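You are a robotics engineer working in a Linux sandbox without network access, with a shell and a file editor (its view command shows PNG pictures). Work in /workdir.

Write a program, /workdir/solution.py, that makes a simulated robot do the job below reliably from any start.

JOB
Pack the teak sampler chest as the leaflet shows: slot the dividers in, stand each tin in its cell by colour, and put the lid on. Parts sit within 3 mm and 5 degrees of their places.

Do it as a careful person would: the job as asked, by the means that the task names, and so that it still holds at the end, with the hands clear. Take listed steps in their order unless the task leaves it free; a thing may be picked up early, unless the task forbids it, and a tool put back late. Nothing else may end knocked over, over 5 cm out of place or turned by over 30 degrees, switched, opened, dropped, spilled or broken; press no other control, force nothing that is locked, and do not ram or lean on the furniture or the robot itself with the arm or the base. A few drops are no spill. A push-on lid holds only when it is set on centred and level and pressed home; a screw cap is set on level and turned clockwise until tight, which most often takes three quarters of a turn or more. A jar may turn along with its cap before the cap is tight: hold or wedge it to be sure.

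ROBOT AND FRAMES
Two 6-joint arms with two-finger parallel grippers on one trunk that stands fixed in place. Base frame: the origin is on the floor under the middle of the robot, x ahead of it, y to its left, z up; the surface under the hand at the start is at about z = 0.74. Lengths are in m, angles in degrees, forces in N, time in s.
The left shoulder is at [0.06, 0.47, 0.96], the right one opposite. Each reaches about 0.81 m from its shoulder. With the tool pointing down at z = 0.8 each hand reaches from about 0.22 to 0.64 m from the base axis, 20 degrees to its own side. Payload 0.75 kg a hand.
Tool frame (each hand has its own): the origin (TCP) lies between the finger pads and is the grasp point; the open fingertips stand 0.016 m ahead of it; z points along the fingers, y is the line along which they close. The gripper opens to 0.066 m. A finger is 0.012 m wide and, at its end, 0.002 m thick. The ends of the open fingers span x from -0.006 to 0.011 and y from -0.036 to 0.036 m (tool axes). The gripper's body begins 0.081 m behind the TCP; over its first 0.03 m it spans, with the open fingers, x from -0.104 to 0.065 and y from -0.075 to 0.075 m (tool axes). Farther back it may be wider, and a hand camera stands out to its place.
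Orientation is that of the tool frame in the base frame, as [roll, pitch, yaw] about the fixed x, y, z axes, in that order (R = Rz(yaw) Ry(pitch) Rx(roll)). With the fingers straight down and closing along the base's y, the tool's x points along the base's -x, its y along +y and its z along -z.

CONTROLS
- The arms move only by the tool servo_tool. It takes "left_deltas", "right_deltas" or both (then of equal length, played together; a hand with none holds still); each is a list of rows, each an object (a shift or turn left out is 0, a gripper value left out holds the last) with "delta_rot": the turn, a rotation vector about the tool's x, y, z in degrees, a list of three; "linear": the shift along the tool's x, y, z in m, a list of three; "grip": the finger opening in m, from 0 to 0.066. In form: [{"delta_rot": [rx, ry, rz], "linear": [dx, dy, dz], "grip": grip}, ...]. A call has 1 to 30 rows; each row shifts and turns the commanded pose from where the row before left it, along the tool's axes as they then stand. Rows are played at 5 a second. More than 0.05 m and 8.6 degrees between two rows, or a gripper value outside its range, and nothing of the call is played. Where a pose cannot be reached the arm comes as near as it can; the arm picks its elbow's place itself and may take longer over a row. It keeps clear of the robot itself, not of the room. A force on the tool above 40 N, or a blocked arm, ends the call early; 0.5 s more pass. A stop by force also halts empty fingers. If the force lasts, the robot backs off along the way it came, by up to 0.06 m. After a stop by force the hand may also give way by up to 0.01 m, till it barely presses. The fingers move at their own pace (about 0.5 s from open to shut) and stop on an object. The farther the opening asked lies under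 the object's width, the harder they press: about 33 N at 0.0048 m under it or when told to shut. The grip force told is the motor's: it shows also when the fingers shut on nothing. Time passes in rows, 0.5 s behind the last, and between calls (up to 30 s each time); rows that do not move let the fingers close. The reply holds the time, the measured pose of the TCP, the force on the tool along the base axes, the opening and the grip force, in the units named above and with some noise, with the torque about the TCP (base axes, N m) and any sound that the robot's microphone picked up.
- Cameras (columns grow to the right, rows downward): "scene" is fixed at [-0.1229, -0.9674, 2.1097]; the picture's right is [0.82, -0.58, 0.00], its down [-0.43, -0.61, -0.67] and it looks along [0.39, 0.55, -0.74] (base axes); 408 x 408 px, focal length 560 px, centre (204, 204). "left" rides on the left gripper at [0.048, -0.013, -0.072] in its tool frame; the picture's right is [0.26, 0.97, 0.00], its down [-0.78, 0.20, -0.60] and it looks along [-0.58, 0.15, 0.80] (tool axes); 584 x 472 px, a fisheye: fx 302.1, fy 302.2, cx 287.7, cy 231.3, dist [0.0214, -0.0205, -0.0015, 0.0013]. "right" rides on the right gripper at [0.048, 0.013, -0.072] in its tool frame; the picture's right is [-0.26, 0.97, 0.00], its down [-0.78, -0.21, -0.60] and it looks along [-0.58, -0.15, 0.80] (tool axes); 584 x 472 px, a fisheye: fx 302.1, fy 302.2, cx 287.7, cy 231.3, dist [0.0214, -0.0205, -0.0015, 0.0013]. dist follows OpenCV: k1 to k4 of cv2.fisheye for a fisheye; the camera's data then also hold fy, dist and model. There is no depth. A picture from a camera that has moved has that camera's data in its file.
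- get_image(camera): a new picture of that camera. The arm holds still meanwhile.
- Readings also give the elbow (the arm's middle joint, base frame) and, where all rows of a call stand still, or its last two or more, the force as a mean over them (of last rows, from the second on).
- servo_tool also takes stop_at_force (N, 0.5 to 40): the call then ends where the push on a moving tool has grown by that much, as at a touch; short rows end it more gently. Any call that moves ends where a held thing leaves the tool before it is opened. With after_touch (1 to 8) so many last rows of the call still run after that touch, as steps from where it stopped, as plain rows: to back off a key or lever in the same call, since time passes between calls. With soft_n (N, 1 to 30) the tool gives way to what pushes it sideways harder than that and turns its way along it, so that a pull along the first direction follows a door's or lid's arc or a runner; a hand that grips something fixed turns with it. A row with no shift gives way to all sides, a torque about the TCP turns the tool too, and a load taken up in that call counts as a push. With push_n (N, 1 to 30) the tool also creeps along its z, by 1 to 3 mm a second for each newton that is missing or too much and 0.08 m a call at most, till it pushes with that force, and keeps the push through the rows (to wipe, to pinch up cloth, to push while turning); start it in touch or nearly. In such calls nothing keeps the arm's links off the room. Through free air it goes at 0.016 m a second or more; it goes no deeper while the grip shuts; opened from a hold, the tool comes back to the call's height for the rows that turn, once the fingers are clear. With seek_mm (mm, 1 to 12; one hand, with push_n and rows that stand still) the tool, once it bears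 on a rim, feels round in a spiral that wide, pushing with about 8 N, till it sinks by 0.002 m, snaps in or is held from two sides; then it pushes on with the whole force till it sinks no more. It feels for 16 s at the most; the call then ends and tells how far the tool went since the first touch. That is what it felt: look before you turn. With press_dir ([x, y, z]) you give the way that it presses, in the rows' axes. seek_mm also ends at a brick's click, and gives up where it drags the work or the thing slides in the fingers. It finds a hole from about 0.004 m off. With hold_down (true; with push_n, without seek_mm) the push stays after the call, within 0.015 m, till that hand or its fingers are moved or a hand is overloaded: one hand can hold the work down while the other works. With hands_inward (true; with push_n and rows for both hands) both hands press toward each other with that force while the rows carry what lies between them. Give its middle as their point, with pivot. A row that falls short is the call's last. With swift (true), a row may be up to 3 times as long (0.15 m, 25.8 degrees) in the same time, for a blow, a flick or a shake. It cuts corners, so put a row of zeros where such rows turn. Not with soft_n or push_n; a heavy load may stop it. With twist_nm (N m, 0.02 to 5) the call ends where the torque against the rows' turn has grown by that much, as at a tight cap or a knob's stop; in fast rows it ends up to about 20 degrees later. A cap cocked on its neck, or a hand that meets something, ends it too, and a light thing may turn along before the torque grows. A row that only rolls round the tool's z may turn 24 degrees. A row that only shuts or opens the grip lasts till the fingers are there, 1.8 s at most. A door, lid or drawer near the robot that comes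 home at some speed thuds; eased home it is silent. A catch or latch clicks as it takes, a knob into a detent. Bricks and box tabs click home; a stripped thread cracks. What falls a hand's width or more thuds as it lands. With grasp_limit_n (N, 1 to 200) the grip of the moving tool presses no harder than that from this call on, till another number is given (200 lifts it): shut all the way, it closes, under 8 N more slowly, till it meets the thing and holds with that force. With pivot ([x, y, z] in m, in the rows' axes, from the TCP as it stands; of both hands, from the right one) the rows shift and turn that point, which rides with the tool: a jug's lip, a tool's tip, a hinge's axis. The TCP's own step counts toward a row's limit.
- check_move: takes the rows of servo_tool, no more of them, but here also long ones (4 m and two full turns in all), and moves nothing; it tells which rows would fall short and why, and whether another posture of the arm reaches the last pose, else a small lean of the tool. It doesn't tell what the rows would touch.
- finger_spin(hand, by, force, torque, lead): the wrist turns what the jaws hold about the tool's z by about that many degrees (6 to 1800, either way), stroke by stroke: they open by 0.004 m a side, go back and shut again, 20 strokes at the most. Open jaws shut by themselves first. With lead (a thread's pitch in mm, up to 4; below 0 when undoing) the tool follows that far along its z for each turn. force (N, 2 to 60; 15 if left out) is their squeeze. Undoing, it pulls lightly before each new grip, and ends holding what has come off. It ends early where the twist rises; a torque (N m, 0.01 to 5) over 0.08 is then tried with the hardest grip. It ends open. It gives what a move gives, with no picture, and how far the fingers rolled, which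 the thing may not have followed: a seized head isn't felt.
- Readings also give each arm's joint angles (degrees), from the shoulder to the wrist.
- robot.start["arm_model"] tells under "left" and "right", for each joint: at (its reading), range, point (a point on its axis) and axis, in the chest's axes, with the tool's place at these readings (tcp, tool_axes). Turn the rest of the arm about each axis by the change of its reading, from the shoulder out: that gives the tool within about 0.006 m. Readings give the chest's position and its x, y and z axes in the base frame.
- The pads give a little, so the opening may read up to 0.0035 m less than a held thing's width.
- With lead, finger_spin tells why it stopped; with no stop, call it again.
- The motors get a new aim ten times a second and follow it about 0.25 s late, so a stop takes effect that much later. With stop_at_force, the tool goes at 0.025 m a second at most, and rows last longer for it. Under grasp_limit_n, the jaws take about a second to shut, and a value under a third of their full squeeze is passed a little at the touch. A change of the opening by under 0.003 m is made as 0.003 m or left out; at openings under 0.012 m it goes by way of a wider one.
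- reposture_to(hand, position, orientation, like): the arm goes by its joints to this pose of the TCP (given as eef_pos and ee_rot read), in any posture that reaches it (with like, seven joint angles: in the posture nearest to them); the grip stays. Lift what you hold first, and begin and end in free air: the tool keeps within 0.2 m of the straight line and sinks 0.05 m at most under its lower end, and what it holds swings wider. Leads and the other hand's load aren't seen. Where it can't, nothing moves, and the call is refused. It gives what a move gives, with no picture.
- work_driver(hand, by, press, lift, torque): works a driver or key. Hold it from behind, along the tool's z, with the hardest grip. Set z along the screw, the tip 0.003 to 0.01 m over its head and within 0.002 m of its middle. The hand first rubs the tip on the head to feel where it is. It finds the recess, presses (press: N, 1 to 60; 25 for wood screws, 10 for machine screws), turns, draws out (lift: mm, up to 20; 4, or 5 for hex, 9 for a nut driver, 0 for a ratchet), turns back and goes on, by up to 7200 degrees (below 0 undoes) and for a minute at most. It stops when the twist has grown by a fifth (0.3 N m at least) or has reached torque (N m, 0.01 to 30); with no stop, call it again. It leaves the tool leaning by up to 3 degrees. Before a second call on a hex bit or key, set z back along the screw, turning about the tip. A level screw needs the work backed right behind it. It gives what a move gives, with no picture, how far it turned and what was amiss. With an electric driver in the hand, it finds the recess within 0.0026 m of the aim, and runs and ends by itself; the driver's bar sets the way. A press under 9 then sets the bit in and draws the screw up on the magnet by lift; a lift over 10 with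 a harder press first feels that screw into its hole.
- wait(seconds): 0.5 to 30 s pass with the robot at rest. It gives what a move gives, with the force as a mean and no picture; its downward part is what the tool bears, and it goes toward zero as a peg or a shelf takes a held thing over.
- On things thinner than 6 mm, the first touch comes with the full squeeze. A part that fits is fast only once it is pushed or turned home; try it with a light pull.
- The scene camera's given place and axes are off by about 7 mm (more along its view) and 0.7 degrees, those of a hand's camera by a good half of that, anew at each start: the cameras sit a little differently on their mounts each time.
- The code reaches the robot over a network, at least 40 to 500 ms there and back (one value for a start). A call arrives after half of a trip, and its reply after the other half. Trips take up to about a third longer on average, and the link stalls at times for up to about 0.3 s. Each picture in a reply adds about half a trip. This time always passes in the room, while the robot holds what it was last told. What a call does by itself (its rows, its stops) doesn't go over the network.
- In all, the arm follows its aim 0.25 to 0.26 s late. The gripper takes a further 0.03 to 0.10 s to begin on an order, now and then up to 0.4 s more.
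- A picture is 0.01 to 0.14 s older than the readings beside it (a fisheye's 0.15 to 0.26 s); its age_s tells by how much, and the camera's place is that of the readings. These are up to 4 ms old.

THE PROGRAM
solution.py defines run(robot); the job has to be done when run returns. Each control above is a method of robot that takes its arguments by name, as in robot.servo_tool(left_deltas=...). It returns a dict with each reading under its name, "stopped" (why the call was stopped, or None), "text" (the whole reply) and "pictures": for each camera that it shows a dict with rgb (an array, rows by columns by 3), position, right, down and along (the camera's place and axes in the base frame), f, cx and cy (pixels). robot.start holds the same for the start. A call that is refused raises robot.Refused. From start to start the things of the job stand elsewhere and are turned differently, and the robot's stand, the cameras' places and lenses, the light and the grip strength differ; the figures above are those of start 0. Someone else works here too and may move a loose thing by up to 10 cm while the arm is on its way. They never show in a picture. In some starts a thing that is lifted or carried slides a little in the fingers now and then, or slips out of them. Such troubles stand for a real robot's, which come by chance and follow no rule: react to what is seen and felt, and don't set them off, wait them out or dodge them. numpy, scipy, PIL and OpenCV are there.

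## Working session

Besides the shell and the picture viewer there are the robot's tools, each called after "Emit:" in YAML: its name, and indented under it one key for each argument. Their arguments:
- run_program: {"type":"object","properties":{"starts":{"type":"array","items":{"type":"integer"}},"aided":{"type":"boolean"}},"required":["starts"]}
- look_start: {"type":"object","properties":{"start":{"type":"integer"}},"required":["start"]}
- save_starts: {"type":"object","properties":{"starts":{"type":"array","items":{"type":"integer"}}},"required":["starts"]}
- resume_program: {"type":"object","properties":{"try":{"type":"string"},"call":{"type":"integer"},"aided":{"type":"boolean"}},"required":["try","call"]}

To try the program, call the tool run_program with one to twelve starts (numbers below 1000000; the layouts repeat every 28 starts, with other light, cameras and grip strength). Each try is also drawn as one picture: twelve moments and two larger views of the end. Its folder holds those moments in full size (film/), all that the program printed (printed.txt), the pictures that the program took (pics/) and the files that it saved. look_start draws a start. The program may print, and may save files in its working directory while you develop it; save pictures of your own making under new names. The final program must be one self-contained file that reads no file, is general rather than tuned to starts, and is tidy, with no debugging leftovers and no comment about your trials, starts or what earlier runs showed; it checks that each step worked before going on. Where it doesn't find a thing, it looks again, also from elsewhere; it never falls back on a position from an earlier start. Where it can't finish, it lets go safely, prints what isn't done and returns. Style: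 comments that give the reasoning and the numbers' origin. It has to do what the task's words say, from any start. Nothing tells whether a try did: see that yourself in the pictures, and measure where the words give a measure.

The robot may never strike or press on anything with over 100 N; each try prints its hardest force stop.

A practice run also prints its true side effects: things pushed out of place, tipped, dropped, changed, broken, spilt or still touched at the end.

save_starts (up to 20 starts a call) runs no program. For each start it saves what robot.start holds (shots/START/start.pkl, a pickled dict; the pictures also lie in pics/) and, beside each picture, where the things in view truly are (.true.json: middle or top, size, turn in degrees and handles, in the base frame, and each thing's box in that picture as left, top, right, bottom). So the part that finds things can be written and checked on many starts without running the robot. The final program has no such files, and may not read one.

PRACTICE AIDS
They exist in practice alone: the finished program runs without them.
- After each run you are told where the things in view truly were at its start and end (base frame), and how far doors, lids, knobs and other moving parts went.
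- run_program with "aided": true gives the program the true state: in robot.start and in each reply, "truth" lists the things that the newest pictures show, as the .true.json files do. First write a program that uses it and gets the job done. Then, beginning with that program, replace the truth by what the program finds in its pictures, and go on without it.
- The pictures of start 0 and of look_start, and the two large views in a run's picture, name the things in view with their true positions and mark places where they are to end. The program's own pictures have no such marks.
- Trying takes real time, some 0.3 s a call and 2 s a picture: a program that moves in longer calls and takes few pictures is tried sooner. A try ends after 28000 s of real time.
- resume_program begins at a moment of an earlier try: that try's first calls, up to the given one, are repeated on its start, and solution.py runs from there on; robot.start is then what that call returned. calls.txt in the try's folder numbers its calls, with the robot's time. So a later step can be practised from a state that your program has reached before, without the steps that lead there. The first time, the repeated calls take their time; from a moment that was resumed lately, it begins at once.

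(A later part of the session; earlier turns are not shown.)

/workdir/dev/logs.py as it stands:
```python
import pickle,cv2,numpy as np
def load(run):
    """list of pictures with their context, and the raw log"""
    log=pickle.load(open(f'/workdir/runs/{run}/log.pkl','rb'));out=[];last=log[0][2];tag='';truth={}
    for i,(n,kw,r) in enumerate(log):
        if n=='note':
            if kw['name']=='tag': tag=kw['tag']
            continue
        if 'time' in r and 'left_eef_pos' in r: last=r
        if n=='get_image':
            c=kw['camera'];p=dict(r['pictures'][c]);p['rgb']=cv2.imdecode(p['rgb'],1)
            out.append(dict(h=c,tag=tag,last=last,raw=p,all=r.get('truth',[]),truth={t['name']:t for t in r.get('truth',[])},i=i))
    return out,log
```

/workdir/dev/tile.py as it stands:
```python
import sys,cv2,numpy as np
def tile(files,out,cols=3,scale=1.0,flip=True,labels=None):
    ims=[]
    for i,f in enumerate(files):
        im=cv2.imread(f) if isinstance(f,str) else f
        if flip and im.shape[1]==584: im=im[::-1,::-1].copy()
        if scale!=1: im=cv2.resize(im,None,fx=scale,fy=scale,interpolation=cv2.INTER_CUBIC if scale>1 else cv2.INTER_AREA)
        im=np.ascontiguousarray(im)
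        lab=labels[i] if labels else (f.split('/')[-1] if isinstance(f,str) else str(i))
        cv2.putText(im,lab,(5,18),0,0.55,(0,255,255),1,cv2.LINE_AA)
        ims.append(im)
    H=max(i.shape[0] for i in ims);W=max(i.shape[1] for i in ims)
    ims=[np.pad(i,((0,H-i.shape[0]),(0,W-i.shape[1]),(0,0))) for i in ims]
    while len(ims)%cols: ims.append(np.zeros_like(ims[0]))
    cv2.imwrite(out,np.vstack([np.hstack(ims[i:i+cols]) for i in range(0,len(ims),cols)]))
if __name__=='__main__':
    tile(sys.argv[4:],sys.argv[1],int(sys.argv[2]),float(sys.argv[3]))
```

```bash
cd /workdir && cat src/70_eyes.py
```

```text
# ---------------------------------------------------------------------------
# Looking for things and at them
# ---------------------------------------------------------------------------

OVER_ALL = 0.828    # clears the tallest things: the lid's knob (0.806) and a tin in its cell (0.811)
CLEAR = 0.86        # so does an empty hand with its TCP at this height, uncalibrated as it may be
FOUND = 0.36        # share of its outline that a thing shows at least where it really is
# Spots to look at; between them they cover the table in reach.
SPOTS = [(0.55, 0.02), (0.55, -0.27), (0.55, 0.3), (0.35, -0.02), (0.36, -0.25), (0.36, 0.25),
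         (0.5, -0.47), (0.5, 0.47), (0.55, -0.12), (0.55, 0.14)]


class Eyes:
    def __init__(self, robot):
        self.robot, self.world = robot, World()
        self.arms = {side: Arm(robot, self.world, side, self.hear) for side in SIDES}
        self.hear(robot.start)
        self.mount, self.balance, self.front_known = {}, {}, False
        for side, arm in self.arms.items():
            self.mount[side] = inv(pose_read(robot.start, side)) @ camera_pose(robot.start["pictures"][side])
            self.world.put(arm.camera, self.mount[side], spread((3, 3, 6), 0.25), side)

    def hear(self, reply):
        for side in SIDES:
            self.world.arm_read(side, joints_for(side, pose_read(reply, side)), reply[side + "_grip_width"])

    def other(self, arm):
        return self.arms["left" if arm.side == "right" else "right"]

    def on(self, parent):
        """The known things that lie in the chest or, for None, about the table."""
        return [name for name in self.world.shape if self.world.parent[name] == parent]

    def picture(self, arm, masked=True):
        picture = self.robot.get_image(camera=arm.side)["pictures"][arm.side]
        if arm.side not in self.balance:
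            self.balance[arm.side] = table_colour(picture["rgb"])
        view = View(arm.camera, picture, self.balance[arm.side])
        if masked:
            view.clear = ~view.mask(self.world.scene(arm.camera, without=PARTS))
        return view

    def home(self, arm):
        return pose((0.27, np.sign(SHOULDER[arm.side][1]) * 0.33, 0.94), pointing(0))

    def begin(self):
        """Brings both arms to a known command, and measures the cameras' mounts on the fingers."""
        for arm in self.arms.values():
            arm.resync(self.home(arm))
            arm.grip(WIDE)
            view = self.picture(arm, masked=False)
            self.world.absorb(arm.camera, arm.side, *self.world.sight(view, arm.side, 0)[:3])

    def rise(self, arm):
        """Goes straight up till the hand, and what it holds, can pass over everything."""
        lack = CLEAR - arm.tool[2, 3]
        if arm.held:
            lack = OVER_ALL - apply(self.world.where(arm.held), PARTS[arm.held].shape.corners)[:, 2].min()
        if lack > 0.006:
            arm.go(raised(arm.tool, lack), pace=0.015, free=False)
        return arm.tool[2, 3] + min(lack, 0)

    def travel(self, arm, T):
        """Up, across and down; an empty hand opens on the way."""
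        how = {"pace": 0.025} if arm.held else {"grip": WIDE}
        if np.linalg.norm(T[:2, 3] - arm.tool[:2, 3]) > 0.02 or arm.miss(T)[1] > 15 * DEG:
            height = self.rise(arm)
            if T[2, 3] < height - 0.006:
                arm.go(raised(T, height - T[2, 3]), **how)
        arm.go(T, **how)

    def park(self, arm):
        if arm.miss(self.home(arm))[0] > 0.03:
            self.travel(arm, self.home(arm))

    def vantage(self, arm, spot, distance):
        """A pose from which the spot shows just under the gap between the open fingers."""
        target = np.array([*spot, TABLE + 0.03])
        toward = target - SHOULDER[arm.side]
        ray = np.array([-0.36, 0.13 * np.sign(SHOULDER[arm.side][1]), 0.92])
        for lean in (0, 8, 16, 24, 32):
            axes = pointing(np.arctan2(toward[1], toward[0]), lean * DEG)
            T = pose(target - axes @ (self.mount[arm.side][:3, 3] + distance * ray), axes)
            if arm.reaches(T):
                return T
        return None

    def look_at(self, spot, distance, arm=None):
        """A view of a spot by this hand, else by the nearest empty one; None if neither gets there."""
        for arm in [arm] if arm else sorted(self.arms.values(), key=lambda a: -spot[1] * SHOULDER[a.side][1]):
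            T = self.vantage(arm, spot, distance)
            if T is not None and not arm.held:
                if np.linalg.norm(self.other(arm).tool[:2, 3] - T[:2, 3]) < 0.3:
                    self.park(self.other(arm))
                self.travel(arm, T)
                return self.picture(arm)
        return None

    def see(self, view, names):
        """Fits the named things where they are thought to be: {name: whether it is there} for those in view."""
        world, there = self.world, {}
        for name in names:
            sighting = world.sight(view, name)
            if sighting and sighting.share < FOUND + 0.14:
                # It may have been nudged, or have slid in the fingers.
                slack = spread(6, 5) if world.parent[name] else spread((8, 8, 1.5), (0.5, 0.5, 5))
                wider = world.sight(view, name, slack)
                if wider and wider.share > max(FOUND, sighting.share) + 0.12:
                    NOTE("phase", text=f"    wider {name} {sighting.share:.2f} {wider.share:.2f} {(log6(inv(world.between(view.camera, name)[0]) @ wider.pose) / np.repeat([MM, DEG], 3)).round(1)}")
                    world.loosen(name, slack)
                    sighting = wider
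            NOTE("see", thing=name, sighting=sighting, before=world.between(view.camera, name)[0])
            if sighting and sighting.share > FOUND:
                world.absorb(view.camera, name, *sighting[:3])
            if sighting:
                there[name] = sighting.share > FOUND
        if there.get("chest") and not self.front_known:
            self.find_front(view)
        NOTE("state", eyes=self, view=view)
        return there

    def find_front(self, view):
        """Turns the chest's axes so that the brass plate is at -y, once a long side is in plain view."""
        T, scene = self.world.between(view.camera, "chest")[0], self.world.scene(view.camera)
        eye = inv(T)[:3, 3]
        side = np.sign(eye[1])
        points = apply(T, [(x * MM, side * 0.064, z * MM) for x in range(-20, 21, 2) for z in range(16, 27, 2)])
        distance, pixels = np.linalg.norm(points, axis=1), view.project(points)
        plain = view.shows(pixels) & (cast(scene, points / distance[:, None])[0] > distance - 2 * MM)
        if plain.mean() < 0.6 or abs(eye[1]) - 0.064 < 0.35 * distance.mean():
            return
        colours = view.sample(pixels[None, plain])[0]
        a, b, _ = colour_of(colours)
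        red = np.median(a - 0.55 * b)
        NOTE("front", red=red, b=np.median(b), side=side)
        self.front_known = True
        if (red < 0.02) == (side > 0):
            self.world.turn_about("chest")

    def spot(self, view, name, within=1.0):
        """Looks all over a picture for a thing that is not where it was, or not yet known."""
        part, world = PARTS[name], self.world
        last = world.where(name) if name in world.value else None
        inside = self.on("chest") if name == "chest" else []
        floor = TABLE if name == "chest" else TRAY_FLOOR
        camera, scene = world.where(view.camera), world.scene(view.camera, [name, *inside])
        tilt = np.sqrt(np.diag(world.doubt(None, view.camera))[3:].max()) / DEG
        twins = [other for other, shape in world.shape.items() if other != name and shape.stuff[0] == part.shape.stuff[0]]
        best, merit = None, 0
        for score, x, y, yaw in likely_places(view, camera, part.shape.stuff[0], floor + np.array(part.heights) * MM,
                                              np.array(part.half) * MM, most=6):
            if (score < 0.5 or last is not None and np.linalg.norm(last[:2, 3] - (x, y)) > within or any(
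                    (abs(apply(inv(world.where(twin)), (x, y, floor))) < world.shape[twin].corners.max(0) + 6 * MM)[:2].all()
                    for twin in twins)):
                continue
            if last is not None:
                yaw = yaw_of(last) + wrap(yaw - yaw_of(last), np.pi)
            T = inv(camera) @ flat(x, y, floor, yaw)
            sighting = fit(view, part.shape, T, spread(5 + tilt, (0.5 + tilt, 0.5 + tilt, 5)),
                           scene + [(world.shape[other], T @ world.value[other]) for other in inside])
            NOTE("spot", thing=name, at=(score, x, y, yaw), sighting=sighting)
            # Lid and empty chest are told apart by the knob and the grooves.
            share = sighting and (sighting.share if inside else sighting.least)
            if sighting and share > FOUND + 0.1 and score + share > merit:
                best, merit = sighting, score + share
        if best:
            T = camera @ best.pose
            world.shape[name] = part.shape
            world.put(name, flat(*T[:2, 3], floor, yaw_of(T)),
                      spread((60, 60, 0.2), (0.1, 0.1, 20)) if name == "chest" else spread((60, 60, 1.5), (0.5, 0.5, 20)))
            world.absorb(view.camera, name, *best[:3])
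            NOTE("phase", text=f"    spotted {name} {world.where(name)[:3, 3].round(3)} {merit:.2f}")
        return bool(best)

    def survey(self, view):
        """Checks all that lies about; gives what was seen, and whether any of it had been moved."""
        for name in self.on(None):
            self.world.loosen(name, spread((1, 1, 0), (0, 0, 0.5)))
        there = self.see(view, self.on(None))
        moved = [name for name in there if not there[name] and self.spot(view, name, within=0.13)]
        NOTE("state", eyes=self, view=view)
        return there | dict.fromkeys(moved, True), bool(moved)

    def search(self, name):
        """Looks at one spot after another, first where the thing was last seen."""
        world, spots = self.world, SPOTS
        NOTE("phase", text=f"search {name}")
        if name in world.value:
            world.lose(name)
            last = world.where(name)[:2, 3]
            spots = [last, *sorted(SPOTS, key=lambda spot: np.linalg.norm(spot - last))]
        for distance in (0.32, 0.25):
            for spot in spots:
                view = self.look_at(spot, distance)
                if view is None:
                    continue
                self.survey(view)
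                for missing in sorted(PARTS, key=lambda n: n != "lid"):
                    if missing not in world.shape:
                        self.spot(view, missing)
                NOTE("state", eyes=self, view=view)
                if name in world.shape:
                    return
        raise Defeat(f"the {name} is nowhere to be seen")
```

```bash
cd /workdir && cat src/80_job.py
```

```text
# ---------------------------------------------------------------------------
# The job
# ---------------------------------------------------------------------------

# Where both arms reach every cell; the chest lies across, well onto the table.
BENCH = (0.315, -0.005)
Plan = namedtuple("Plan", "arm hold goal")


class Job(Eyes):
    def goals(self, name, hold):
        """The poses that a thing may end in when held so: the chest's in the base frame, else in the chest."""
        part = PARTS[name]
        if name == "chest":
            return [flat(*BENCH, TABLE, yaw) for yaw in both(np.pi / 2)]
        return [flat(*np.array(part.seat) * MM, (facing - hold[3]) * DEG) for facing in part.facings]

    def plan(self, name):
        """The arm, hold and goal with the least lean and twist that reach, and leave the fingers room."""
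        part, world = PARTS[name], self.world
        start, options = world.where(name), []
        base, rise = (np.eye(4), 0.03) if name == "chest" else (world.where("chest"), 0.075)
        for arm, hold, lean in product(self.arms.values(), part.holds, range(0, 41, 4)):
            G = hold_pose(hold, lean)
            if not all(arm.reaches(raised(start @ G, z)) for z in (0, 0.08)):
                continue
            first = joints_for(arm.side, start @ G) / DEG
            for goal in self.goals(name, hold):
                if all(arm.reaches(raised(base @ goal @ G, z)) for z in (0, rise)):
                    last = joints_for(arm.side, base @ goal @ G) / DEG
                    cost = lean + (abs(first[5]) + abs(last[5])) / 15 + 0.4 * max(0, 45 - min(first[2], last[2]))
                    if name == "chest":
                        cost += abs(last[5] - first[5] - last[0] + first[0]) / 8 + 6 * (hold[1] == 0)
                    options.append((cost, Plan(arm, G, goal)))
        best, least = None, np.inf
        for cost, plan in sorted(options, key=lambda option: option[0]):
            if cost < least:
                gaps = [world.room(T @ plan.hold, part.opening * MM, name) for T in (start, base @ plan.goal)]
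                cost += 8 * max(0, 8 - gaps[0] / MM) + 8 * max(0, 3 - gaps[1] / MM)
                if cost < least:
                    best, least = plan, cost
                    NOTE("plan", text=f"{plan.arm.side} cost {cost:.0f} gaps {np.round(gaps, 3)} lean {np.arccos(-plan.hold[2, 2]) / DEG:.0f}")
        if best is None:
            raise Defeat(f"the {name} is out of reach")
        return best

    def post(self, arm):
        """Stations the free hand where its camera sees two sides of the chest, clear of the other."""
        chest, sign = self.world.where("chest")[:2, 3], np.sign(SHOULDER[arm.side][1])
        for facing in -sign * np.array([130, 115, 100, 85, 70]) * DEG:
            T = pose((*(chest - 0.235 * rot_z(facing)[:2, 0]), 0.85), pointing(facing + sign * 3 * DEG, 12 * DEG))
            if arm.reaches(T):
                if arm.miss(T)[0] > 0.02:
                    self.travel(arm, T)
                return

    def pick(self, name):
        """Closes on a thing, looking at it and its neighbours at each stage of the way down."""
        part, world = PARTS[name], self.world
        if name not in world.shape:
            self.search(name)
        plan = self.plan(name)
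        arm = plan.arm
        NOTE("phase", text=f"pick {name} {arm.side}")
        if part.watched and np.linalg.norm(world.where(name)[:2, 3] - self.other(arm).tool[:2, 3]) > 0.3:
            self.post(self.other(arm))
        else:
            self.park(self.other(arm))
        top = part.shape.corners[:, 2].max() - apply(plan.hold, FINGERTIPS)[2]
        self.travel(arm, raised(world.where(name) @ plan.hold, 0.08))
        world.loosen(name, spread((3, 3, 0), (0, 0, 2)))
        for above, tolerance in ((top + 0.014, 2 * part.leeway * MM), (0, part.leeway * MM)):
            for _ in range(4):
                self.check(arm, name, around=above > 0)
                shift, turn = arm.miss(raised(world.where(name) @ plan.hold, above))
                if shift < tolerance and turn < tolerance / MM * DEG:
                    break
                arm.go(raised(world.where(name) @ plan.hold, above), pace=0.012, grip=part.opening * MM)
                world.loosen(name, spread((0.5, 0.5, 0), (0, 0, 0.3)))
            if above > 0:
                arm.go(world.where(name) @ plan.hold, pace=0.012)
        held = world.between(arm.side, name)[0]
        arm.grip(0.0)
        NOTE("phase", text=f"  gripped {arm.opening / MM:.1f} miss {shift / MM:.1f} {turn / DEG:.1f}")
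        # The pads give by up to 3.5 mm.
        if not max(part.width - 3.6, 1) < arm.opening / MM < part.width + 1.5:
            arm.grip(part.opening * MM)
            raise Setback(f"the fingers missed the {name}")
        arm.held, arm.width = name, arm.opening
        held[1, 3] -= apply(held, apply(plan.hold, FINGERTIPS))[1]
        world.put(name, held, spread(1.0, 1.5), arm.side)
        return plan

    def check(self, arm, name, around):
        view = self.picture(arm)
        there, moved = self.survey(view) if around and name in self.on(None) else (self.see(view, [name]), False)
        if not there.get(name):
            self.world.lose(name)
        if moved or not there.get(name):
            raise Setback(f"the {name} or a neighbour has been moved")

    def let_go(self, arm, opening):
        arm.held = None
        arm.grip(opening)
        arm.go(raised(arm.tool, 0.055), pace=0.012, free=False, grip=None)

    def chest_on_bench(self):
        chest = self.world.where("chest")
        return np.linalg.norm(chest[:2, 3] - BENCH) < 0.02 and abs(wrap(yaw_of(chest) - np.pi / 2, np.pi)) < 8 * DEG

    def fetch_chest(self, plan):
        """Moves the chest, held by a wall and just clear of the table, to the bench."""
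        world, (arm, _, goal) = self.world, plan
        start, G = arm.tool, inv(world.value["chest"])
        arm.go(raised(start, 0.025), pace=0.01, free=False)
        # Its corners would sweep the trays if it were turned before it is out from between them.
        arm.go(pose((min(0, 0.37 - world.where("chest")[0, 3]), 0, 0.025)) @ start, pace=0.02, free=False)
        arm.go(raised(goal @ G, 0.025), pace=0.02, free=False)
        arm.go(raised(goal @ G, 0.002), pace=0.008, free=False)
        T = world.where("chest")
        world.put("chest", flat(*T[:2, 3], TABLE, yaw_of(T)), spread((8, 8, 0.2), (0.1, 0.1, 5)))
        self.let_go(arm, 0.04)
        self.inspect(arm)

    def inspect(self, arm=None):
        """Looks down into the chest; gives what shows there."""
        view = self.look_at(self.world.where("chest")[:2, 3], 0.22, arm)
        self.world.loosen("chest", spread((3, 3, 0), (0, 0, 2)))
        there = self.see(view, ["chest", *self.on("chest")]) if view else {}
        if not there.get("chest"):
            self.world.lose("chest")
            raise Setback("the chest has been moved")
        return there

    def ready_chest(self):
        if "chest" not in self.world.shape:
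            self.search("chest")
        if not self.on("chest") and not self.chest_on_bench():
            self.fetch_chest(self.pick("chest"))
        for arm in self.arms["right"], self.arms["left"]:
            if not self.front_known:
                self.park(self.other(arm))
                self.post(arm)
                self.see(self.picture(arm), ["chest"])
        if not self.front_known:
            self.world.lose("chest")
            raise Setback("the chest's front does not show")

    def watch(self, arm, name, both_eyes):
        """Measures the held part and the chest anew."""
        there = self.see(self.picture(arm), [name] if name == "lid" else ["chest", name])
        if both_eyes:
            second = self.see(self.picture(self.other(arm)), ["chest", name])
            there = {thing: there.get(thing) or second.get(thing) for thing in ("chest", name)}
        if not there.get("chest"):
            self.world.lose("chest")
            raise Setback("the chest has been moved")
        if not there.get(name):
            raise Setback(f"the {name} does not show in the hand")

    def off_seat(self, name, goal):
        return log6(inv(goal) @ self.world.between("chest", name)[0])

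    def height_of(self, name, goal):
        """How high the highest corner of a part's foot stands over its seat."""
        off = self.off_seat(name, goal)
        return off[2] + PARTS[name].shape.corners.max(0)[:2] @ abs(off[[4, 3]])

    def tool_for(self, name, goal, above):
        return self.world.where("chest") @ raised(goal, above) @ inv(self.world.value[name])

    def dip(self, name, plan, level, tight):
        """Lines a part up just over a level and takes it down through that by the shoulder alone.

        The other joints stick and slip by some 0.7 mm at each move; left
        alone they hold, and the shoulder's arc is known beforehand.
        """
        part, world, (arm, _, goal) = PARTS[name], self.world, plan
        reach = part.shape.corners.max(0)[1::-1] * part.watched
        for step in range(10):
            q = arm.joints_to(self.tool_for(name, goal, level))
            q[1] -= 0.55 * DEG
            if abs(q[1] - arm.joints[1]) < 0.15 * DEG:
                q[1] = arm.joints[1]
            arm.follow([q])
            self.watch(arm, name, part.watched and (step == 0 or name == "lid"))
            target, true = world.where("chest") @ raised(goal, level), arm.joints + world.joint_error(arm.side)
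            now, then = [log6(inv(target) @ tool_pose(arm.side, true + [0, d, 0, 0, 0, 0]) @ world.value[name])
                         for d in (0, DEG)]
            degrees = now[2] / (now[2] - then[2])
            entry = now + degrees * (then - now)
            miss = abs(entry[:2]) + reach * abs(entry[5])
            NOTE("phase", text=f"  hover {now[2] / MM:.1f} entry {(entry[:2] / MM).round(2)} {(entry[3:] / DEG).round(2)} miss {(miss / MM).round(2)}")
            if (miss < np.array(tight) * MM * (1 + 0.1 * step)).all():
                break
        arm.follow([arm.joints + [0, (degrees + 0.6) * DEG * t, 0, 0, 0, 0] for t in (0.33, 0.67, 1)], free=False)
        self.feel(arm, name)
        NOTE("phase", text=f"  dipped to {level / MM:.1f}: {self.height_of(name, goal) / MM:.1f} {(self.off_seat(name, goal) / np.repeat([MM, DEG], 3)).round(1)}")

    def feel(self, arm, name):
        """Looks again after a move in which the part or the chest may have given way."""
        self.world.loosen(name, spread(0.5, 1))
        self.world.loosen("chest", spread((0.7, 0.7, 0), (0, 0, 0.4)))
        self.watch(arm, name, PARTS[name].watched)

    def place(self, name, plan):
        part, world, (arm, _, goal) = PARTS[name], self.world, plan
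        level = (part.entry - part.seat[2]) * MM
        self.rise(arm)
        if "chest" not in world.shape:
            self.search("chest")
        if part.watched:
            self.post(self.other(arm))
        world.loosen(name, spread(1, 2))
        self.see(self.picture(arm), [name])
        NOTE("phase", text=f"carry {name}")
        self.travel(arm, self.tool_for(name, goal, OVER_ALL - TABLE - part.seat[2] * MM))
        world.loosen(name, spread(1, 1))
        world.loosen("chest", spread((2, 2, 0), (0, 0, 1)))
        self.watch(arm, name, part.watched)
        arm.go(self.tool_for(name, goal, level + 0.012), pace=0.008)
        for _ in range(6):
            self.dip(name, plan, level, part.tight)
            if self.height_of(name, goal) < level - 1 * MM:
                if "tin" in name:
                    arm.go(self.tool_for(name, goal, 0.006), pace=0.006, free=False)
                    self.dip(name, plan, 0, (0.8, 0.8))
                else:
                    arm.go(self.tool_for(name, goal, -0.003), pace=0.005, free=False)
                    self.feel(arm, name)
                    NOTE("phase", text=f"  pushed {self.height_of(name, goal) / MM:.1f} {(self.off_seat(name, goal) / np.repeat([MM, DEG], 3)).round(1)}")
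                if self.height_of(name, goal) < 2 * MM:
                    break
                level = self.height_of(name, goal)
            arm.go(raised(arm.tool, 0.005), free=False)
        else:
            raise Setback(f"the {name} does not go in")
        world.put(name, goal @ pose(self.off_seat(name, goal)[:3] * (1, 1, 0)), spread(1.5, 1), "chest")
        self.let_go(arm, min(part.opening, part.width + 16) * MM)
        there = self.see(self.picture(self.other(arm)), ["chest", name]) if name == "lid" else self.inspect(arm)
        NOTE("phase", text=f"  final {[n for n in there if not there[n]]} {(self.off_seat(name, goal) / np.repeat([MM, DEG], 3)).round(1)}")

    def put_in(self, name):
        plan = None
        for _ in range(8):
            try:
                if not (plan and plan.arm.held):
                    for arm in self.arms.values():
                        if arm.held:
                            raise Defeat(f"the {arm.held} is still in the hand")
                    self.ready_chest()
                    plan = self.pick(name)
                return self.place(name, plan)
            except Setback as setback:
                NOTE("phase", text=f"SETBACK {setback}")
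        raise Defeat(f"the {name} could not be put in")


def run(robot):
    job = Job(robot)
    job.begin()
    try:
        for name in list(PARTS)[1:]:
            job.put_in(name)
    except Defeat as defeat:
        print(defeat)
    for arm in job.arms.values():
        job.park(arm)
```

```bash
cd /workdir && cat dev/build.sh dev/rec.py dev/story.py dev/judge.py dev/shots.py dev/errs.py dev/trace.py; ls; ls runs | tail -30; du -sh runs
```

```text
#!/bin/bash
# build.sh [extra files...] : development build with the recorder
cd /workdir; cat src/*.py "$@" dev/rec.py > solution.py; python3 -m py_compile solution.py && wc -l solution.py


# ---- development recorder (not part of the final program) ----
import pickle as _pk, traceback as _tb, copy as _cp
LIMIT=520
class _Rec:
    def __init__(s,robot):
        s._r=robot; s.start=robot.start; s.Refused=robot.Refused; s.log=[('start',{},s._strip(robot.start))]; s.calls=0
    def _strip(s,r):
        r=dict(r)
        if 'pictures' in r: r['pictures']={c:{k:(v if k!='rgb' else cv2.imencode('.png',v)[1]) for k,v in p.items()} for c,p in r['pictures'].items()}
        return r
    def note(s,name,**kw):
        if name=='state':
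            e=kw.pop('eyes');w=e.world;v=kw.pop('view')
            kw=dict(camera=v.camera,balance=e.balance[v.camera[0]],value=dict(w.value),parent=dict(w.parent),joints=dict(w.joints),opening=dict(w.opening),known=list(w.shape),
                    slot=dict(w.slot),covariance=w.covariance.astype('f4'),where={n:w.where(n) for n in [*w.shape,*SIDES]})
        if kw.get('sighting') is not None: kw['sighting']=kw['sighting']._asdict()
        s.log.append(('note',dict(kw,name=name,call=s.calls),None))
    def __getattr__(s,n):
        f=getattr(s._r,n)
        def g(**kw):
            if s.calls>LIMIT: raise RuntimeError('call limit')
            r=f(**kw); s.calls+=1; s.log.append((n,kw,s._strip(r))); return r
        return g
_run=run
def run(robot):
    global NOTE
    rec=_Rec(robot); NOTE=rec.note
    try: _run(rec)
    except Exception: NOTE('phase',text=_tb.format_exc()); print(_tb.format_exc()[-400:])
    finally: _pk.dump(rec.log,open('log.pkl','wb'))
import sys,pickle,glob,re,numpy as np
np.set_printoptions(suppress=True,linewidth=200,precision=2)
# story.py RUNGLOB [flags: s=see, p=spot, m=move, h=hover lines] [from call] [to call]
flags=sys.argv[2] if len(sys.argv)>2 else '';lo=int(sys.argv[3]) if len(sys.argv)>3 else 0;hi=int(sys.argv[4]) if len(sys.argv)>4 else 1e9
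for d in sorted(glob.glob(f'/workdir/runs/{sys.argv[1]}')):
    print('==',d.split('/')[-1]);t=0
    for n,kw,r in pickle.load(open(d+'/log.pkl','rb')):
        if r and 'time' in r: t=r['time']
        if r and lo<=0:
            for k in r:
                if 'sound' in k or 'microphone' in k or 'heard' in k: print('   SOUND',t,k,r[k])
        if n!='note' or not lo<=kw['call']<=hi: continue
        c=kw['call'];k=kw['name'];s=kw.get('sighting')
        if k=='phase' and ('h' in flags or not kw['text'].startswith('  hover')): print(c,kw['text'])
        if k=='stopped': print(c,'STOPPED',[l for l in kw['text'].split('\n') if not re.match(r'(left|right)_|chest |time',l)])
        if k=='plan' and 'l' in flags: print(c,'    plan',kw['text'])
        if k=='front': print(c,'front',round(kw['red'],2),round(kw['b'],2),kw['side'])
        if k=='see' and ('s' in flags or s and s['share']<.4 and 'w' in flags): print(c,'    see',kw['thing'],s and (round(float(s['share']),2),int(s['points'])))
        if k=='spot' and 'p' in flags: print(c,'    spot',kw['thing'],np.array(kw['at']),s and (round(float(s['share']),2),int(s['points'])))
        if k=='move' and 'm' in flags: print(c,'    move',kw['side'][0],kw['rows'],'way',np.degrees(kw['way']),'miss',np.degrees(kw['miss']))
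# judge.py RUNGLOB : true offsets of the parts from their seats when last seen (aided runs only)
import sys,glob,pickle,numpy as np
SEAT={'ginger tin':(-54,27),'smoked tin':(0,27),'rosella tin':(54,27),'oolong tin':(-54,-27),'jasmine tin':(0,-27),'pandan tin':(54,-27),'long divider':(0,0),'teak lid':(0,0)}
for d in sorted(glob.glob(f'/workdir/runs/{sys.argv[1]}')):
    out={};calls=pics=0
    for n,kw,r in pickle.load(open(d+'/log.pkl','rb')):
        if n=='note': continue
        calls+=1;pics+=n=='get_image'
        T=r.get('truth',[]);c=[t for t in T if t['name']=='teak chest']
        if not c: continue
        c=c[0];a=np.radians(c['yaw']);R=np.array([[np.cos(a),np.sin(a)],[-np.sin(a),np.cos(a)]])
        for t in T:
            p=R@(np.array(t['centre'][:2])-c['centre'][:2])*1000;nm=t['name']
            if nm=='short divider':
                if abs(p).max()<60: out['short'+'-+'[int(p[0]>0)]]=(p-[27*np.sign(p[0]),0],t['centre'][2])
            elif nm in SEAT: out[nm[:4]]=(p-SEAT[nm],t['centre'][2])
    print(d.split('/')[-1],calls,pics,' '.join(f"{k}({v[0][0]:.0f},{v[0][1]:.0f},{v[1]*1000:.0f})" for k,v in out.items()))
# shots.py RUN "[calls]" cols scale : the pictures of these calls with the world's outlines drawn in
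import sys;sys.path.insert(0,'/workdir/dev')
from lib import *
def world_of(s):
    w=World();w.value,w.parent,w.joints,w.opening,w.slot=dict(s['value']),dict(s['parent']),dict(s['joints']),dict(s['opening']),dict(s['slot'])
    c=s['covariance'].astype(float);c=(c+c.T)/2;e,U=np.linalg.eigh(c);w.covariance=(U*e.clip(0))@U.T;w.shape={n:PARTS[n].shape for n in s['known']};return w
def frames(run):
    log=pickle.load(open(f'/workdir/runs/{run}/log.pkl','rb'));out={};c=0;prev=None
    for n,kw,r in log[1:]:
        if n!='note':
            c+=1
            if n=='get_image':
                p=dict(r['pictures'][kw['camera']]);p['rgb']=cv2.imdecode(p['rgb'],1);cur=out[c]=dict(raw=p,h=kw['camera'],truth={t['name']:t for t in r.get('truth',[])},see=[],prev=prev,call=c)
        elif kw['name']=='state': cur['state']=prev=kw
        elif kw['name']=='see': cur['see'].append(kw)
    return out
def view_of(f):
    s=f['state'];w=world_of(s);v=View(s['camera'],f['raw'],s['balance']);v.clear=~v.mask(w.scene(v.camera,without=PARTS));return v,w
if __name__=='__main__':
    F=frames(sys.argv[1]);calls=[c for c in eval(sys.argv[2]) if c in F];ims=[];labs=[]
    sc=int(sys.argv[5]) if len(sys.argv)>5 else 1
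    for c in calls:
        f=F[c]
        if 'state' not in f: ims.append(f['raw']['rgb'][::-1,::-1,::-1].copy());labs.append(f'{c}');continue
        v,w=view_of(f);items=[]
        for n in w.shape:
            o=Outline(v,w.shape[n],w.between(v.camera,n)[0],w.scene(v.camera,[n]),5)
            if len(o.points)>3:
                off,mer=o.candidates(2,3);sup=(mer*np.exp(-.5*(off/.8)**2)).max(1);items.append((o.pixels,np.where(sup[:,None]>.2,[[0,255,0]],[[0,0,255]])))
        crop=None
        if len(sys.argv)>6: crop=eval(sys.argv[6])
        ims.append(draw(v,items,sc,crop));labs.append(f"{c} {f['h']} "+' '.join(f"{s['thing'][:5]}:{s['sighting']['share']:.2f}" if s['sighting'] else s['thing'][:5]+':-' for s in f['see']))
    tile(ims,'/workdir/out/t.png',int(sys.argv[3]),float(sys.argv[4]),flip=False,labels=labs)
# errs.py RUN from to : estimate less truth after each picture
import sys;sys.path.insert(0,'/workdir/dev')
from shots import *
NAME={'chest':'teak chest','lid':'teak lid','long divider':'long divider','yellow tin':'ginger tin','black tin':'smoked tin','red tin':'rosella tin','blue tin':'oolong tin','white tin':'jasmine tin','green tin':'pandan tin'}
F=frames(sys.argv[1])
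for c,f in F.items():
    if int(sys.argv[2])<=c<=int(sys.argv[3]) and 'state' in f:
        s=f['state'];h=f['h'];out=[]
        for e in f['see']:
            n=e['thing'];t=f['truth'].get(NAME.get(n))
            if t and e['sighting'] and n in s['where']:
                out.append(f"{n[:5]} {e['sighting']['share']:.2f} {((apply(s['where'][n],PARTS[n].shape.middle*[0,0,1]+[0,0,-.00155*(n=='chest')])-t['centre'])*1000).round(0)}")
        print(c,h[0],'off',np.degrees(s['value'][h,'offset']).round(1),'play',np.degrees(s['value'][h,'play']).round(1),'cam',(s['value'][h,'camera'][:3,3]*1000).round(1),*out[:3])
# trace.py RUN from to side name : readings and a thing's true place, call by call
import sys,pickle,numpy as np
log=pickle.load(open(f'/workdir/runs/{sys.argv[1]}/log.pkl','rb'));c=-1;h=sys.argv[4]
for n,kw,r in log:
    if n=='note': continue
    c+=1
    if int(sys.argv[2])<=c<=int(sys.argv[3]):
        print(c,n[:6],len(kw.get(h+'_deltas',[])),r.get('time'),r.get(h+'_eef_pos'),r.get(h+'_ee_rot'),r.get(h+'_grip_width'),r.get(h+'_contact_force'),[(t['centre'],t['yaw'],*[(k,t[k]) for k in t if k not in('name','centre','yaw','box','size','boxes')]) for t in r.get('truth',[]) if t['name'] in sys.argv[5:]])
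__pycache__
dev
out
pics
runs
shots
solution.py
src
start0
002_start1
004_start1
005_start1
007_start0
007_start13
007_start2
007_start20
007_start6
007_start9
008_start0
008_start2
009_start2
010_start0
010_start2
011_start0
011_start2
012_start0
012_start2
012_start5
012_start9
1.1G	runs
```

```bash
cd /workdir && cat dev/lib.py dev/tinfit2.py; ls runs/012_start0 runs/012_start0/film; ls shots | head -40
```

```text
import sys,os,glob,time,pickle
os.environ.setdefault('OPENBLAS_NUM_THREADS','1')
sys.path.insert(0,'/workdir/dev')
for _f in sorted(glob.glob('/workdir/src/*.py')): exec(compile(open(_f).read(),_f,'exec'))
from logs import load
from tile import tile
from scipy.optimize import least_squares
np.set_printoptions(suppress=True,linewidth=200,precision=2)
def show(v):
    if np.ndim(v)==2: v=log6(v)
    return f"{(v[:3]*1000).round(1)} {np.degrees(v[3:]).round(2)}"
def read_tool(r,h): return pose(r[h+'_eef_pos'],Rotation.from_euler('xyz',r[h+'_ee_rot'],degrees=True).as_matrix())
def NOTE(*a,**k): pass
def table_mode(rgbs):
    H=0
    for rgb in rgbs:
        a,b,l=colour_of(cv2.GaussianBlur(rgb.astype('f4'),(0,0),1.0));m=(l>80)&(a+b>.15)
        H=H+np.histogram2d(a[m],b[m],bins=40,range=[[-.1,.3],[.05,.45]])[0]
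    i,j=np.unravel_index(cv2.GaussianBlur(H,(0,0),1.5).argmax(),H.shape);return -.095+i*.01,.055+j*.01
def views(run):
    P,log=load(run);W={h:table_mode([p['raw']['rgb'] for p in P if p['h']==h][:3]) for h in {p['h'] for p in P}}
    for p in P: p['W']=W[p['h']]
    return P
def V(p): return View(p['h'],p['raw'],p['W'])
def true_pose(t): return flat(t['centre'][0],t['centre'][1],t['centre'][2]-t['size'][2]/2,t['yaw']*DEG)
def draw(view,items,sc=2,crop=None):
    """items: (pixels, colours)"""
    im=cv2.resize((255*(view.rgb[...,::-1].clip(0,255)*np.array([.85,1,1.1])/255.).clip(0,1)**.75).astype('u1'),None,fx=sc,fy=sc,interpolation=cv2.INTER_CUBIC)
    for px,cols in items:
        for u,c in zip(px,np.broadcast_to(cols,(len(px),3))):
            x,y=np.round((u+.5)*sc-.5).astype(int);cv2.rectangle(im,(x,y),(x+(sc>1),y+(sc>1)),tuple(int(k) for k in c),-1)
    if crop is not None:
        (cx,cy),w,h=crop;im=np.pad(im,((h,h),(w,w),(0,0)));x=int(np.clip(cx,0,583)*sc)+w//2;y=int(np.clip(cy,0,471)*sc)+h//2;im=im[y:y+h,x:x+w]
    return np.ascontiguousarray(im[::-1,::-1] if view.camera!='scene' else im)
def last_item():
    o,miss,merit,sup=fit.last;return o.pixels,np.where(sup[:,None]>.2,[[0,255,0]],[[0,0,255]])
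import inspect
from scipy.spatial import cKDTree
def defaults(f): return {k:v.default for k,v in inspect.signature(f).parameters.items() if v.default is not inspect._empty}
def point_shift(a,b):
    """how each edge point of shape a moves (across its edge) in shape b"""
    ua=a.along/np.linalg.norm(a.along,axis=1,keepdims=True);ub=b.along/np.linalg.norm(b.along,axis=1,keepdims=True)
    key=lambda s,u:np.c_[s.points,(u[:,:,None]*u[:,None]).reshape(-1,9)*.02,s.owner*1.,s.faces.sum(1)*.005]
    j=cKDTree(key(b,ub)).query(key(a,ua))[1];d=b.points[j]-a.points
    return d-ub[j]*(d*ub[j]).sum(1,keepdims=True)
def dim_rows(view,T,o,shifts,reach,scale):
    off,mer=o.candidates(reach,3);k=(mer*np.exp(-.5*(off/reach*1.5)**2)).argmax(1);r=np.arange(len(k));off,mer=off[r,k],mer[r,k]
    w=np.sqrt(ramp(mer,.05,.4)/(1+(off/scale)**2))
    J=np.stack([((view.project(apply(T,o.points+s[o.index]))-o.pixels)*o.normals).sum(1) for s in shifts],1) if len(shifts) else np.zeros((len(w),0))
    return off,w,J
def joint_jac(h,q):
    T=tool_pose(h,q);return np.stack([log6(inv(T)@tool_pose(h,q+1e-5*e))/1e-5 for e in np.eye(6)],1)
def mounts(P):
    """tool in camera, per hand"""
    M={}
    for h in ('left','right'):
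        p=next(p for p in P if p['h']==h and p['tag']=='fingers');v=V(p);M0=inv(v.told)@read_tool(p['last'],h)
        S=np.diag([2.5*MM,2.5*MM,6*MM]+[.25*DEG]*3)**2;C=carry(M0)
        r=fit(v,gripper_shape(round(p['last'][h+'_grip_width'],4)),M0,C@S@C.T,[]);M[h]=M0@exp6(r[0]);M[h+'0']=M0
    return M
def fit_dims(make,G,keys,obs,sched=((2,.6),(2,.5),(1.5,.4),(1.5,.35)),prior={}):
    """obs: list of dict(v,T,others,[cov]); poses are eliminated view by view"""
    G=dict(G);G0=dict(G);n=len(keys);bias=np.zeros(2)
    for reach,scale in sched:
        s0=make(**G);sh=[point_shift(s0,make(**dict(G,**{k:G[k]+.01})))/.01*.01 for k in keys];H=np.zeros((n+2,n+2));b=np.zeros(n+2);keep=[];stats=[]
        for d in obs:
            o=Outline(d['v'],s0,d['T'],d['others'],3)
            if len(o.points)<10: keep.append(None);continue
            off,w,J=dim_rows(d['v'],d['T'],o,sh,reach,scale);J=np.c_[J/.01,o.outer==NOTHING,o.inner==GROOVE];off=off-J[:,-2:]@bias
            A=o.jacobian*w[:,None];B=J*w[:,None];y=off*w;N=np.linalg.inv(A.T@A+np.eye(6)*1+(np.linalg.inv(d['prior'])*.1 if 'prior' in d else 0));K=N@A.T
            H+=B.T@B-B.T@A@K@B;b+=B.T@y-B.T@A@K@y;keep.append((K@y,K@B));stats.append((o,off,w,d))
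        pw=np.array([prior.get(k,1.) for k in keys]+[1,1])**2
        x=np.linalg.solve(H+np.diag(pw),b+pw*np.r_[[G0[k]-G[k] for k in keys],-bias]);bias+=x[-2:]
        for k,dx in zip(keys,x):G[k]=round(float(G[k]+dx),2)
        for d,kp in zip(obs,keep):
            if kp: d['T']=d['T']@exp6(kp[0]-kp[1]@x)
        print(G,'bias',bias,np.median(abs(np.concatenate([s[1][s[2]>.2] for s in stats]))).round(3))
    return G,stats
def V(p): return View((p['h'],'camera') if p['h']!='scene' else 'scene',p['raw'],p['W'])
def feed(w,p):
    for h in SIDES: w.arm_read(h,joints_for(h,read_tool(p['last'],h)),p['last'][h+'_grip_width'])
def calibrated(P):
    w=World();feed(w,P[1])
    for h in SIDES:
        p=next(p for p in P if p['h']==h and p['tag']=='fingers');feed(w,p);v=V(p)
        w.put(v.camera,inv(read_tool(p['last'],h))@v.told,spread([3,3,6],.25),h);r=w.sight(v,h,0);w.absorb(v.camera,h,*r[:3])
    w.shape['chest']=chest_shape();first=True
    for p in P:
        if p['tag']=='chest':
            if first: w.put('chest',true_pose(p['truth']['teak chest']),spread([.4,.4,.1],[.05,.05,.4]));first=False
            feed(w,p);v=V(p);r=w.sight(v,'chest');w.absorb(v.camera,'chest',*r[:3])
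    return w
TIN={'ginger tin':YELLOW,'smoked tin':BLACK,'rosella tin':RED,'oolong tin':BLUE,'jasmine tin':WHITE,'pandan tin':GREEN}
def torque(h,q):
    F=joint_frames(h,q);ms=[(1,(F[1][:3,3]+F[2][:3,3])/2,.8),(2,(F[2][:3,3]+F[3][:3,3])/2,.6),(5,F[4][:3,3]+F[5][:3,2]*.08+F[5][:3,0]*0.0,.8)]
    out=np.zeros(6)
    for j in (1,2,4):
        for k,p,m in ms:
            if k>=j: out[j]+=np.cross(p-F[j][:3,3],[0,0,-9.8*m])@F[j][:3,1]
    return out
import sys;sys.path.insert(0,'/workdir/dev')
from shots import *
obs=[]
for run in ('012_start0','012_start2','012_start5','012_start9'):
    F=frames(run)
    for c,f in F.items():
        if 'state' not in f: continue
        for e in f['see']:
            n=e['thing']
            if 'tin' in n and f['state']['parent'][n] in SIDES and f['prev']['parent'][n] is None and not(run=='012_start9' and c>323):
                for k in [k for k in F if c<=k<c+16]:
                    if F[k]['state']['parent'][n] in SIDES:
                        v,w=view_of(F[k]);obs.append(dict(v=v,T=e['before'],others=w.scene(v.camera,[n]),key=n,run=run,c=k))
def test(make,draws=False):
    R={};ims=[]
    for o in obs:
        r=fit(o['v'],make(PARTS[o['key']].shape.stuff[0]),o['T'],spread(2,(2,2,.1)),o['others'])
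        if r:
            eye=inv(o['T'])[:3,3];A=o['T']@flat(0,0,0,np.arctan2(eye[1],eye[0]));D=inv(A)@r.pose@inv(o['T'])@A
            R.setdefault(o['key'],[]).append(np.r_[log6(D)[:5]/[MM,MM,MM,DEG,DEG],r.share])
            if draws: ims.append(draw(o['v'],[last_item()],2,((290,170),420,440)))
    for k,v in R.items(): print('  ',k,len(v),np.median(v,0).round(1),np.std(v,0).round(1))
    if draws: tile(ims[::max(1,len(ims)//15)][:15],'/workdir/out/t.png',5,.9,flip=False)
test(tin_shape,True);print()
test(lambda c:Shape(turned(c,(21.3,.4),(21.7,46)),turned(c,(22.6,46),(22.1,57.5))));print()
test(lambda c:Shape(turned(c,(20.7,0),(21.7,1),(21.7,46)),turned(c,(22.5,46),(22.5,57),(21.5,58))))
runs/012_start0:
calls.txt
film
film.png
log.pkl
pics
printed.txt
solution.py

runs/012_start0/film:
00_0s.png
01_20s.png
02_37s.png
03_63s.png
04_83s.png
05_102s.png
06_126s.png
07_154s.png
08_181s.png
09_226s.png
10_266s.png
11_309s.png
0
1
10
100005
1003
11
116
12
13
14
145
15
16
17
18
19
2
20
200006
2007
21
22
23
24
25
26
27
29
3
300007
3011
4
400008
4019
5
500009
5023
58
6
60001
```

View /workdir/runs/012_start9/film.png

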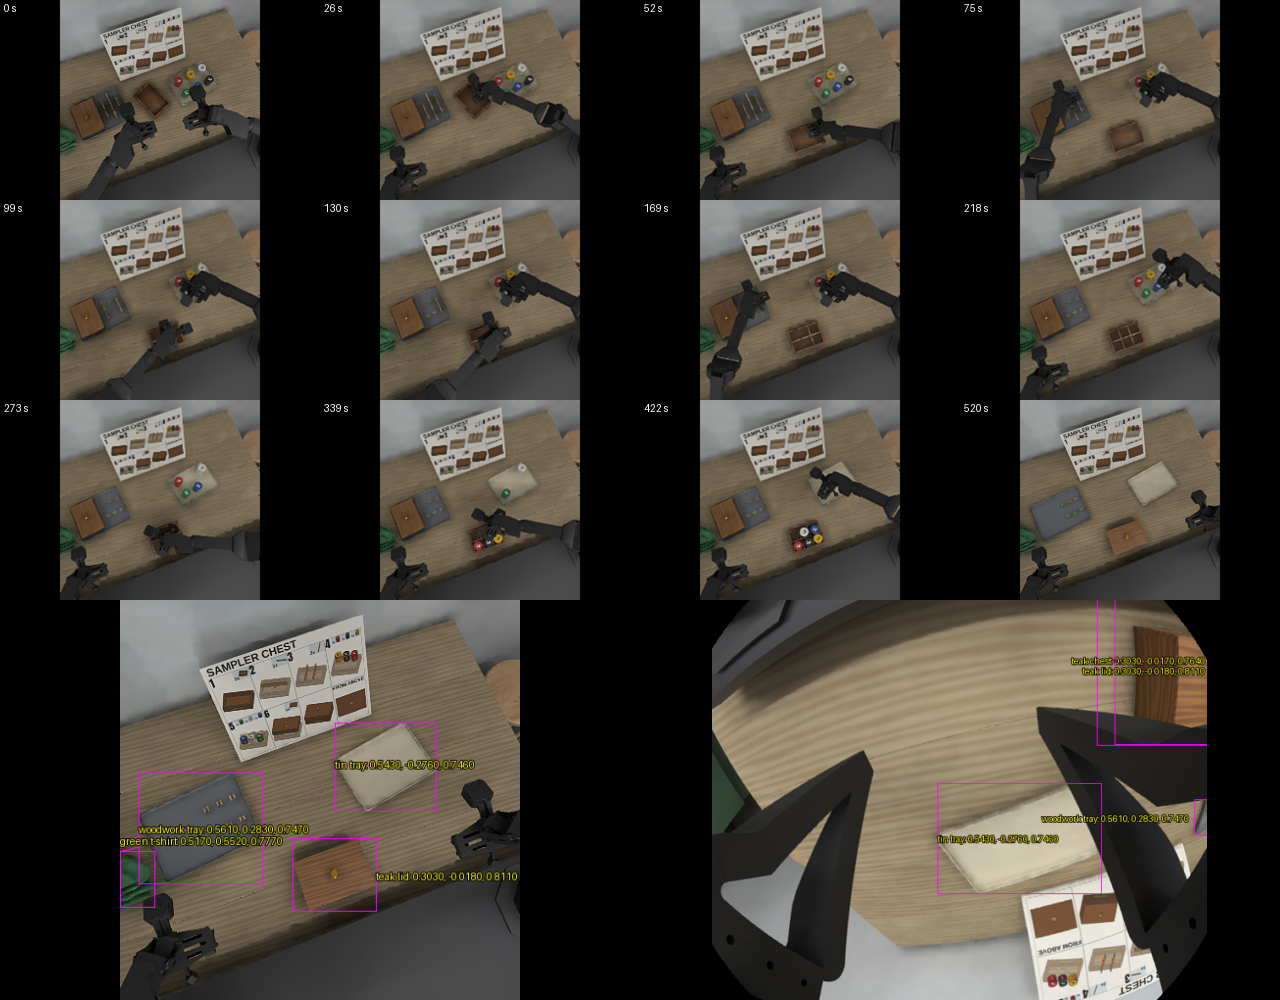

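```bash
cd /workdir && python3 dev/story.py '012_start0' | head -80; cat runs/012_start0/printed.txt; ls out | head -50
```

```text
== 012_start0
6 search chest
8     spotted chest [ 0.557 -0.019  0.74 ] 1.40
8     spotted long divider [0.599 0.194 0.743] 1.51
8     spotted first short divider [0.599 0.234 0.744] 1.57
8     spotted second short divider [0.6   0.154 0.744] 1.56
8 pick chest right
16   gripped 11.6 miss 3.4 0.8
28 front -0.15 0.53 -1.0
28 pick long divider left
46   gripped 2.8 miss 1.0 0.6
48 carry long divider
63   dipped to 35.0: 33.6 [-1.  -0.5 32.5 -0.   0.8 -0.1]
66   pushed -0.1 [-0.1  0.  -0.4  0.   0.2 -0.4]
73   final [] [ 0.4 -0.4  0.5  0.1 -0.3 -0.2]
73 pick first short divider left
82   gripped 2.8 miss 0.5 0.1
84 carry first short divider
102   dipped to 35.0: 32.7 [ 0.3  0.9 32.1  0.  -0.6  0.4]
105   pushed -0.6 [-0.6  0.2 -0.8  0.4  0.2 -0.2]
112   final [] [-0.6  0.3  0.3 -0.2 -0.1  0.1]
112 pick second short divider left
121   gripped 2.8 miss 1.1 0.3
123 carry second short divider
136   dipped to 35.0: 33.5 [-0.8  0.9 32.9  0.2  0.7  0.2]
139   pushed -1.0 [-0.3 -0.  -1.3  0.2  0.3 -0.1]
146   final [] [-0.3  0.2  0.5  0.2  0.   0.1]
146 search yellow tin
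150     spotted yellow tin [ 0.591 -0.317  0.743] 1.71
150     spotted red tin [ 0.584 -0.239  0.743] 1.56
150     spotted blue tin [ 0.511 -0.325  0.743] 1.34
150     spotted green tin [ 0.506 -0.247  0.741] 1.50
150 pick yellow tin right
162   gripped 43.5 miss 2.4 0.7
164 carry yellow tin
171   dipped to 35.0: 29.5 [-1.8 -0.6 29.3 -0.2  0.4 -0.3]
176   dipped to 0.0: -0.3 [-1.  -0.6 -0.5 -0.1  0.5 -0.2]
180   final [] [-0.5 -0.3 -0.4  0.3  0.1  0. ]
180 search black tin
187     spotted lid [0.591 0.328 0.743] 1.30
195     spotted white tin [ 0.598 -0.397  0.744] 1.22
the black tin is nowhere to be seen
cal2.pkl
chest1.pkl
colours.pkl
mounts.pkl
sheet0.png
sheet12.png
sheet24.png
t.png
z1.png
z2.png
```

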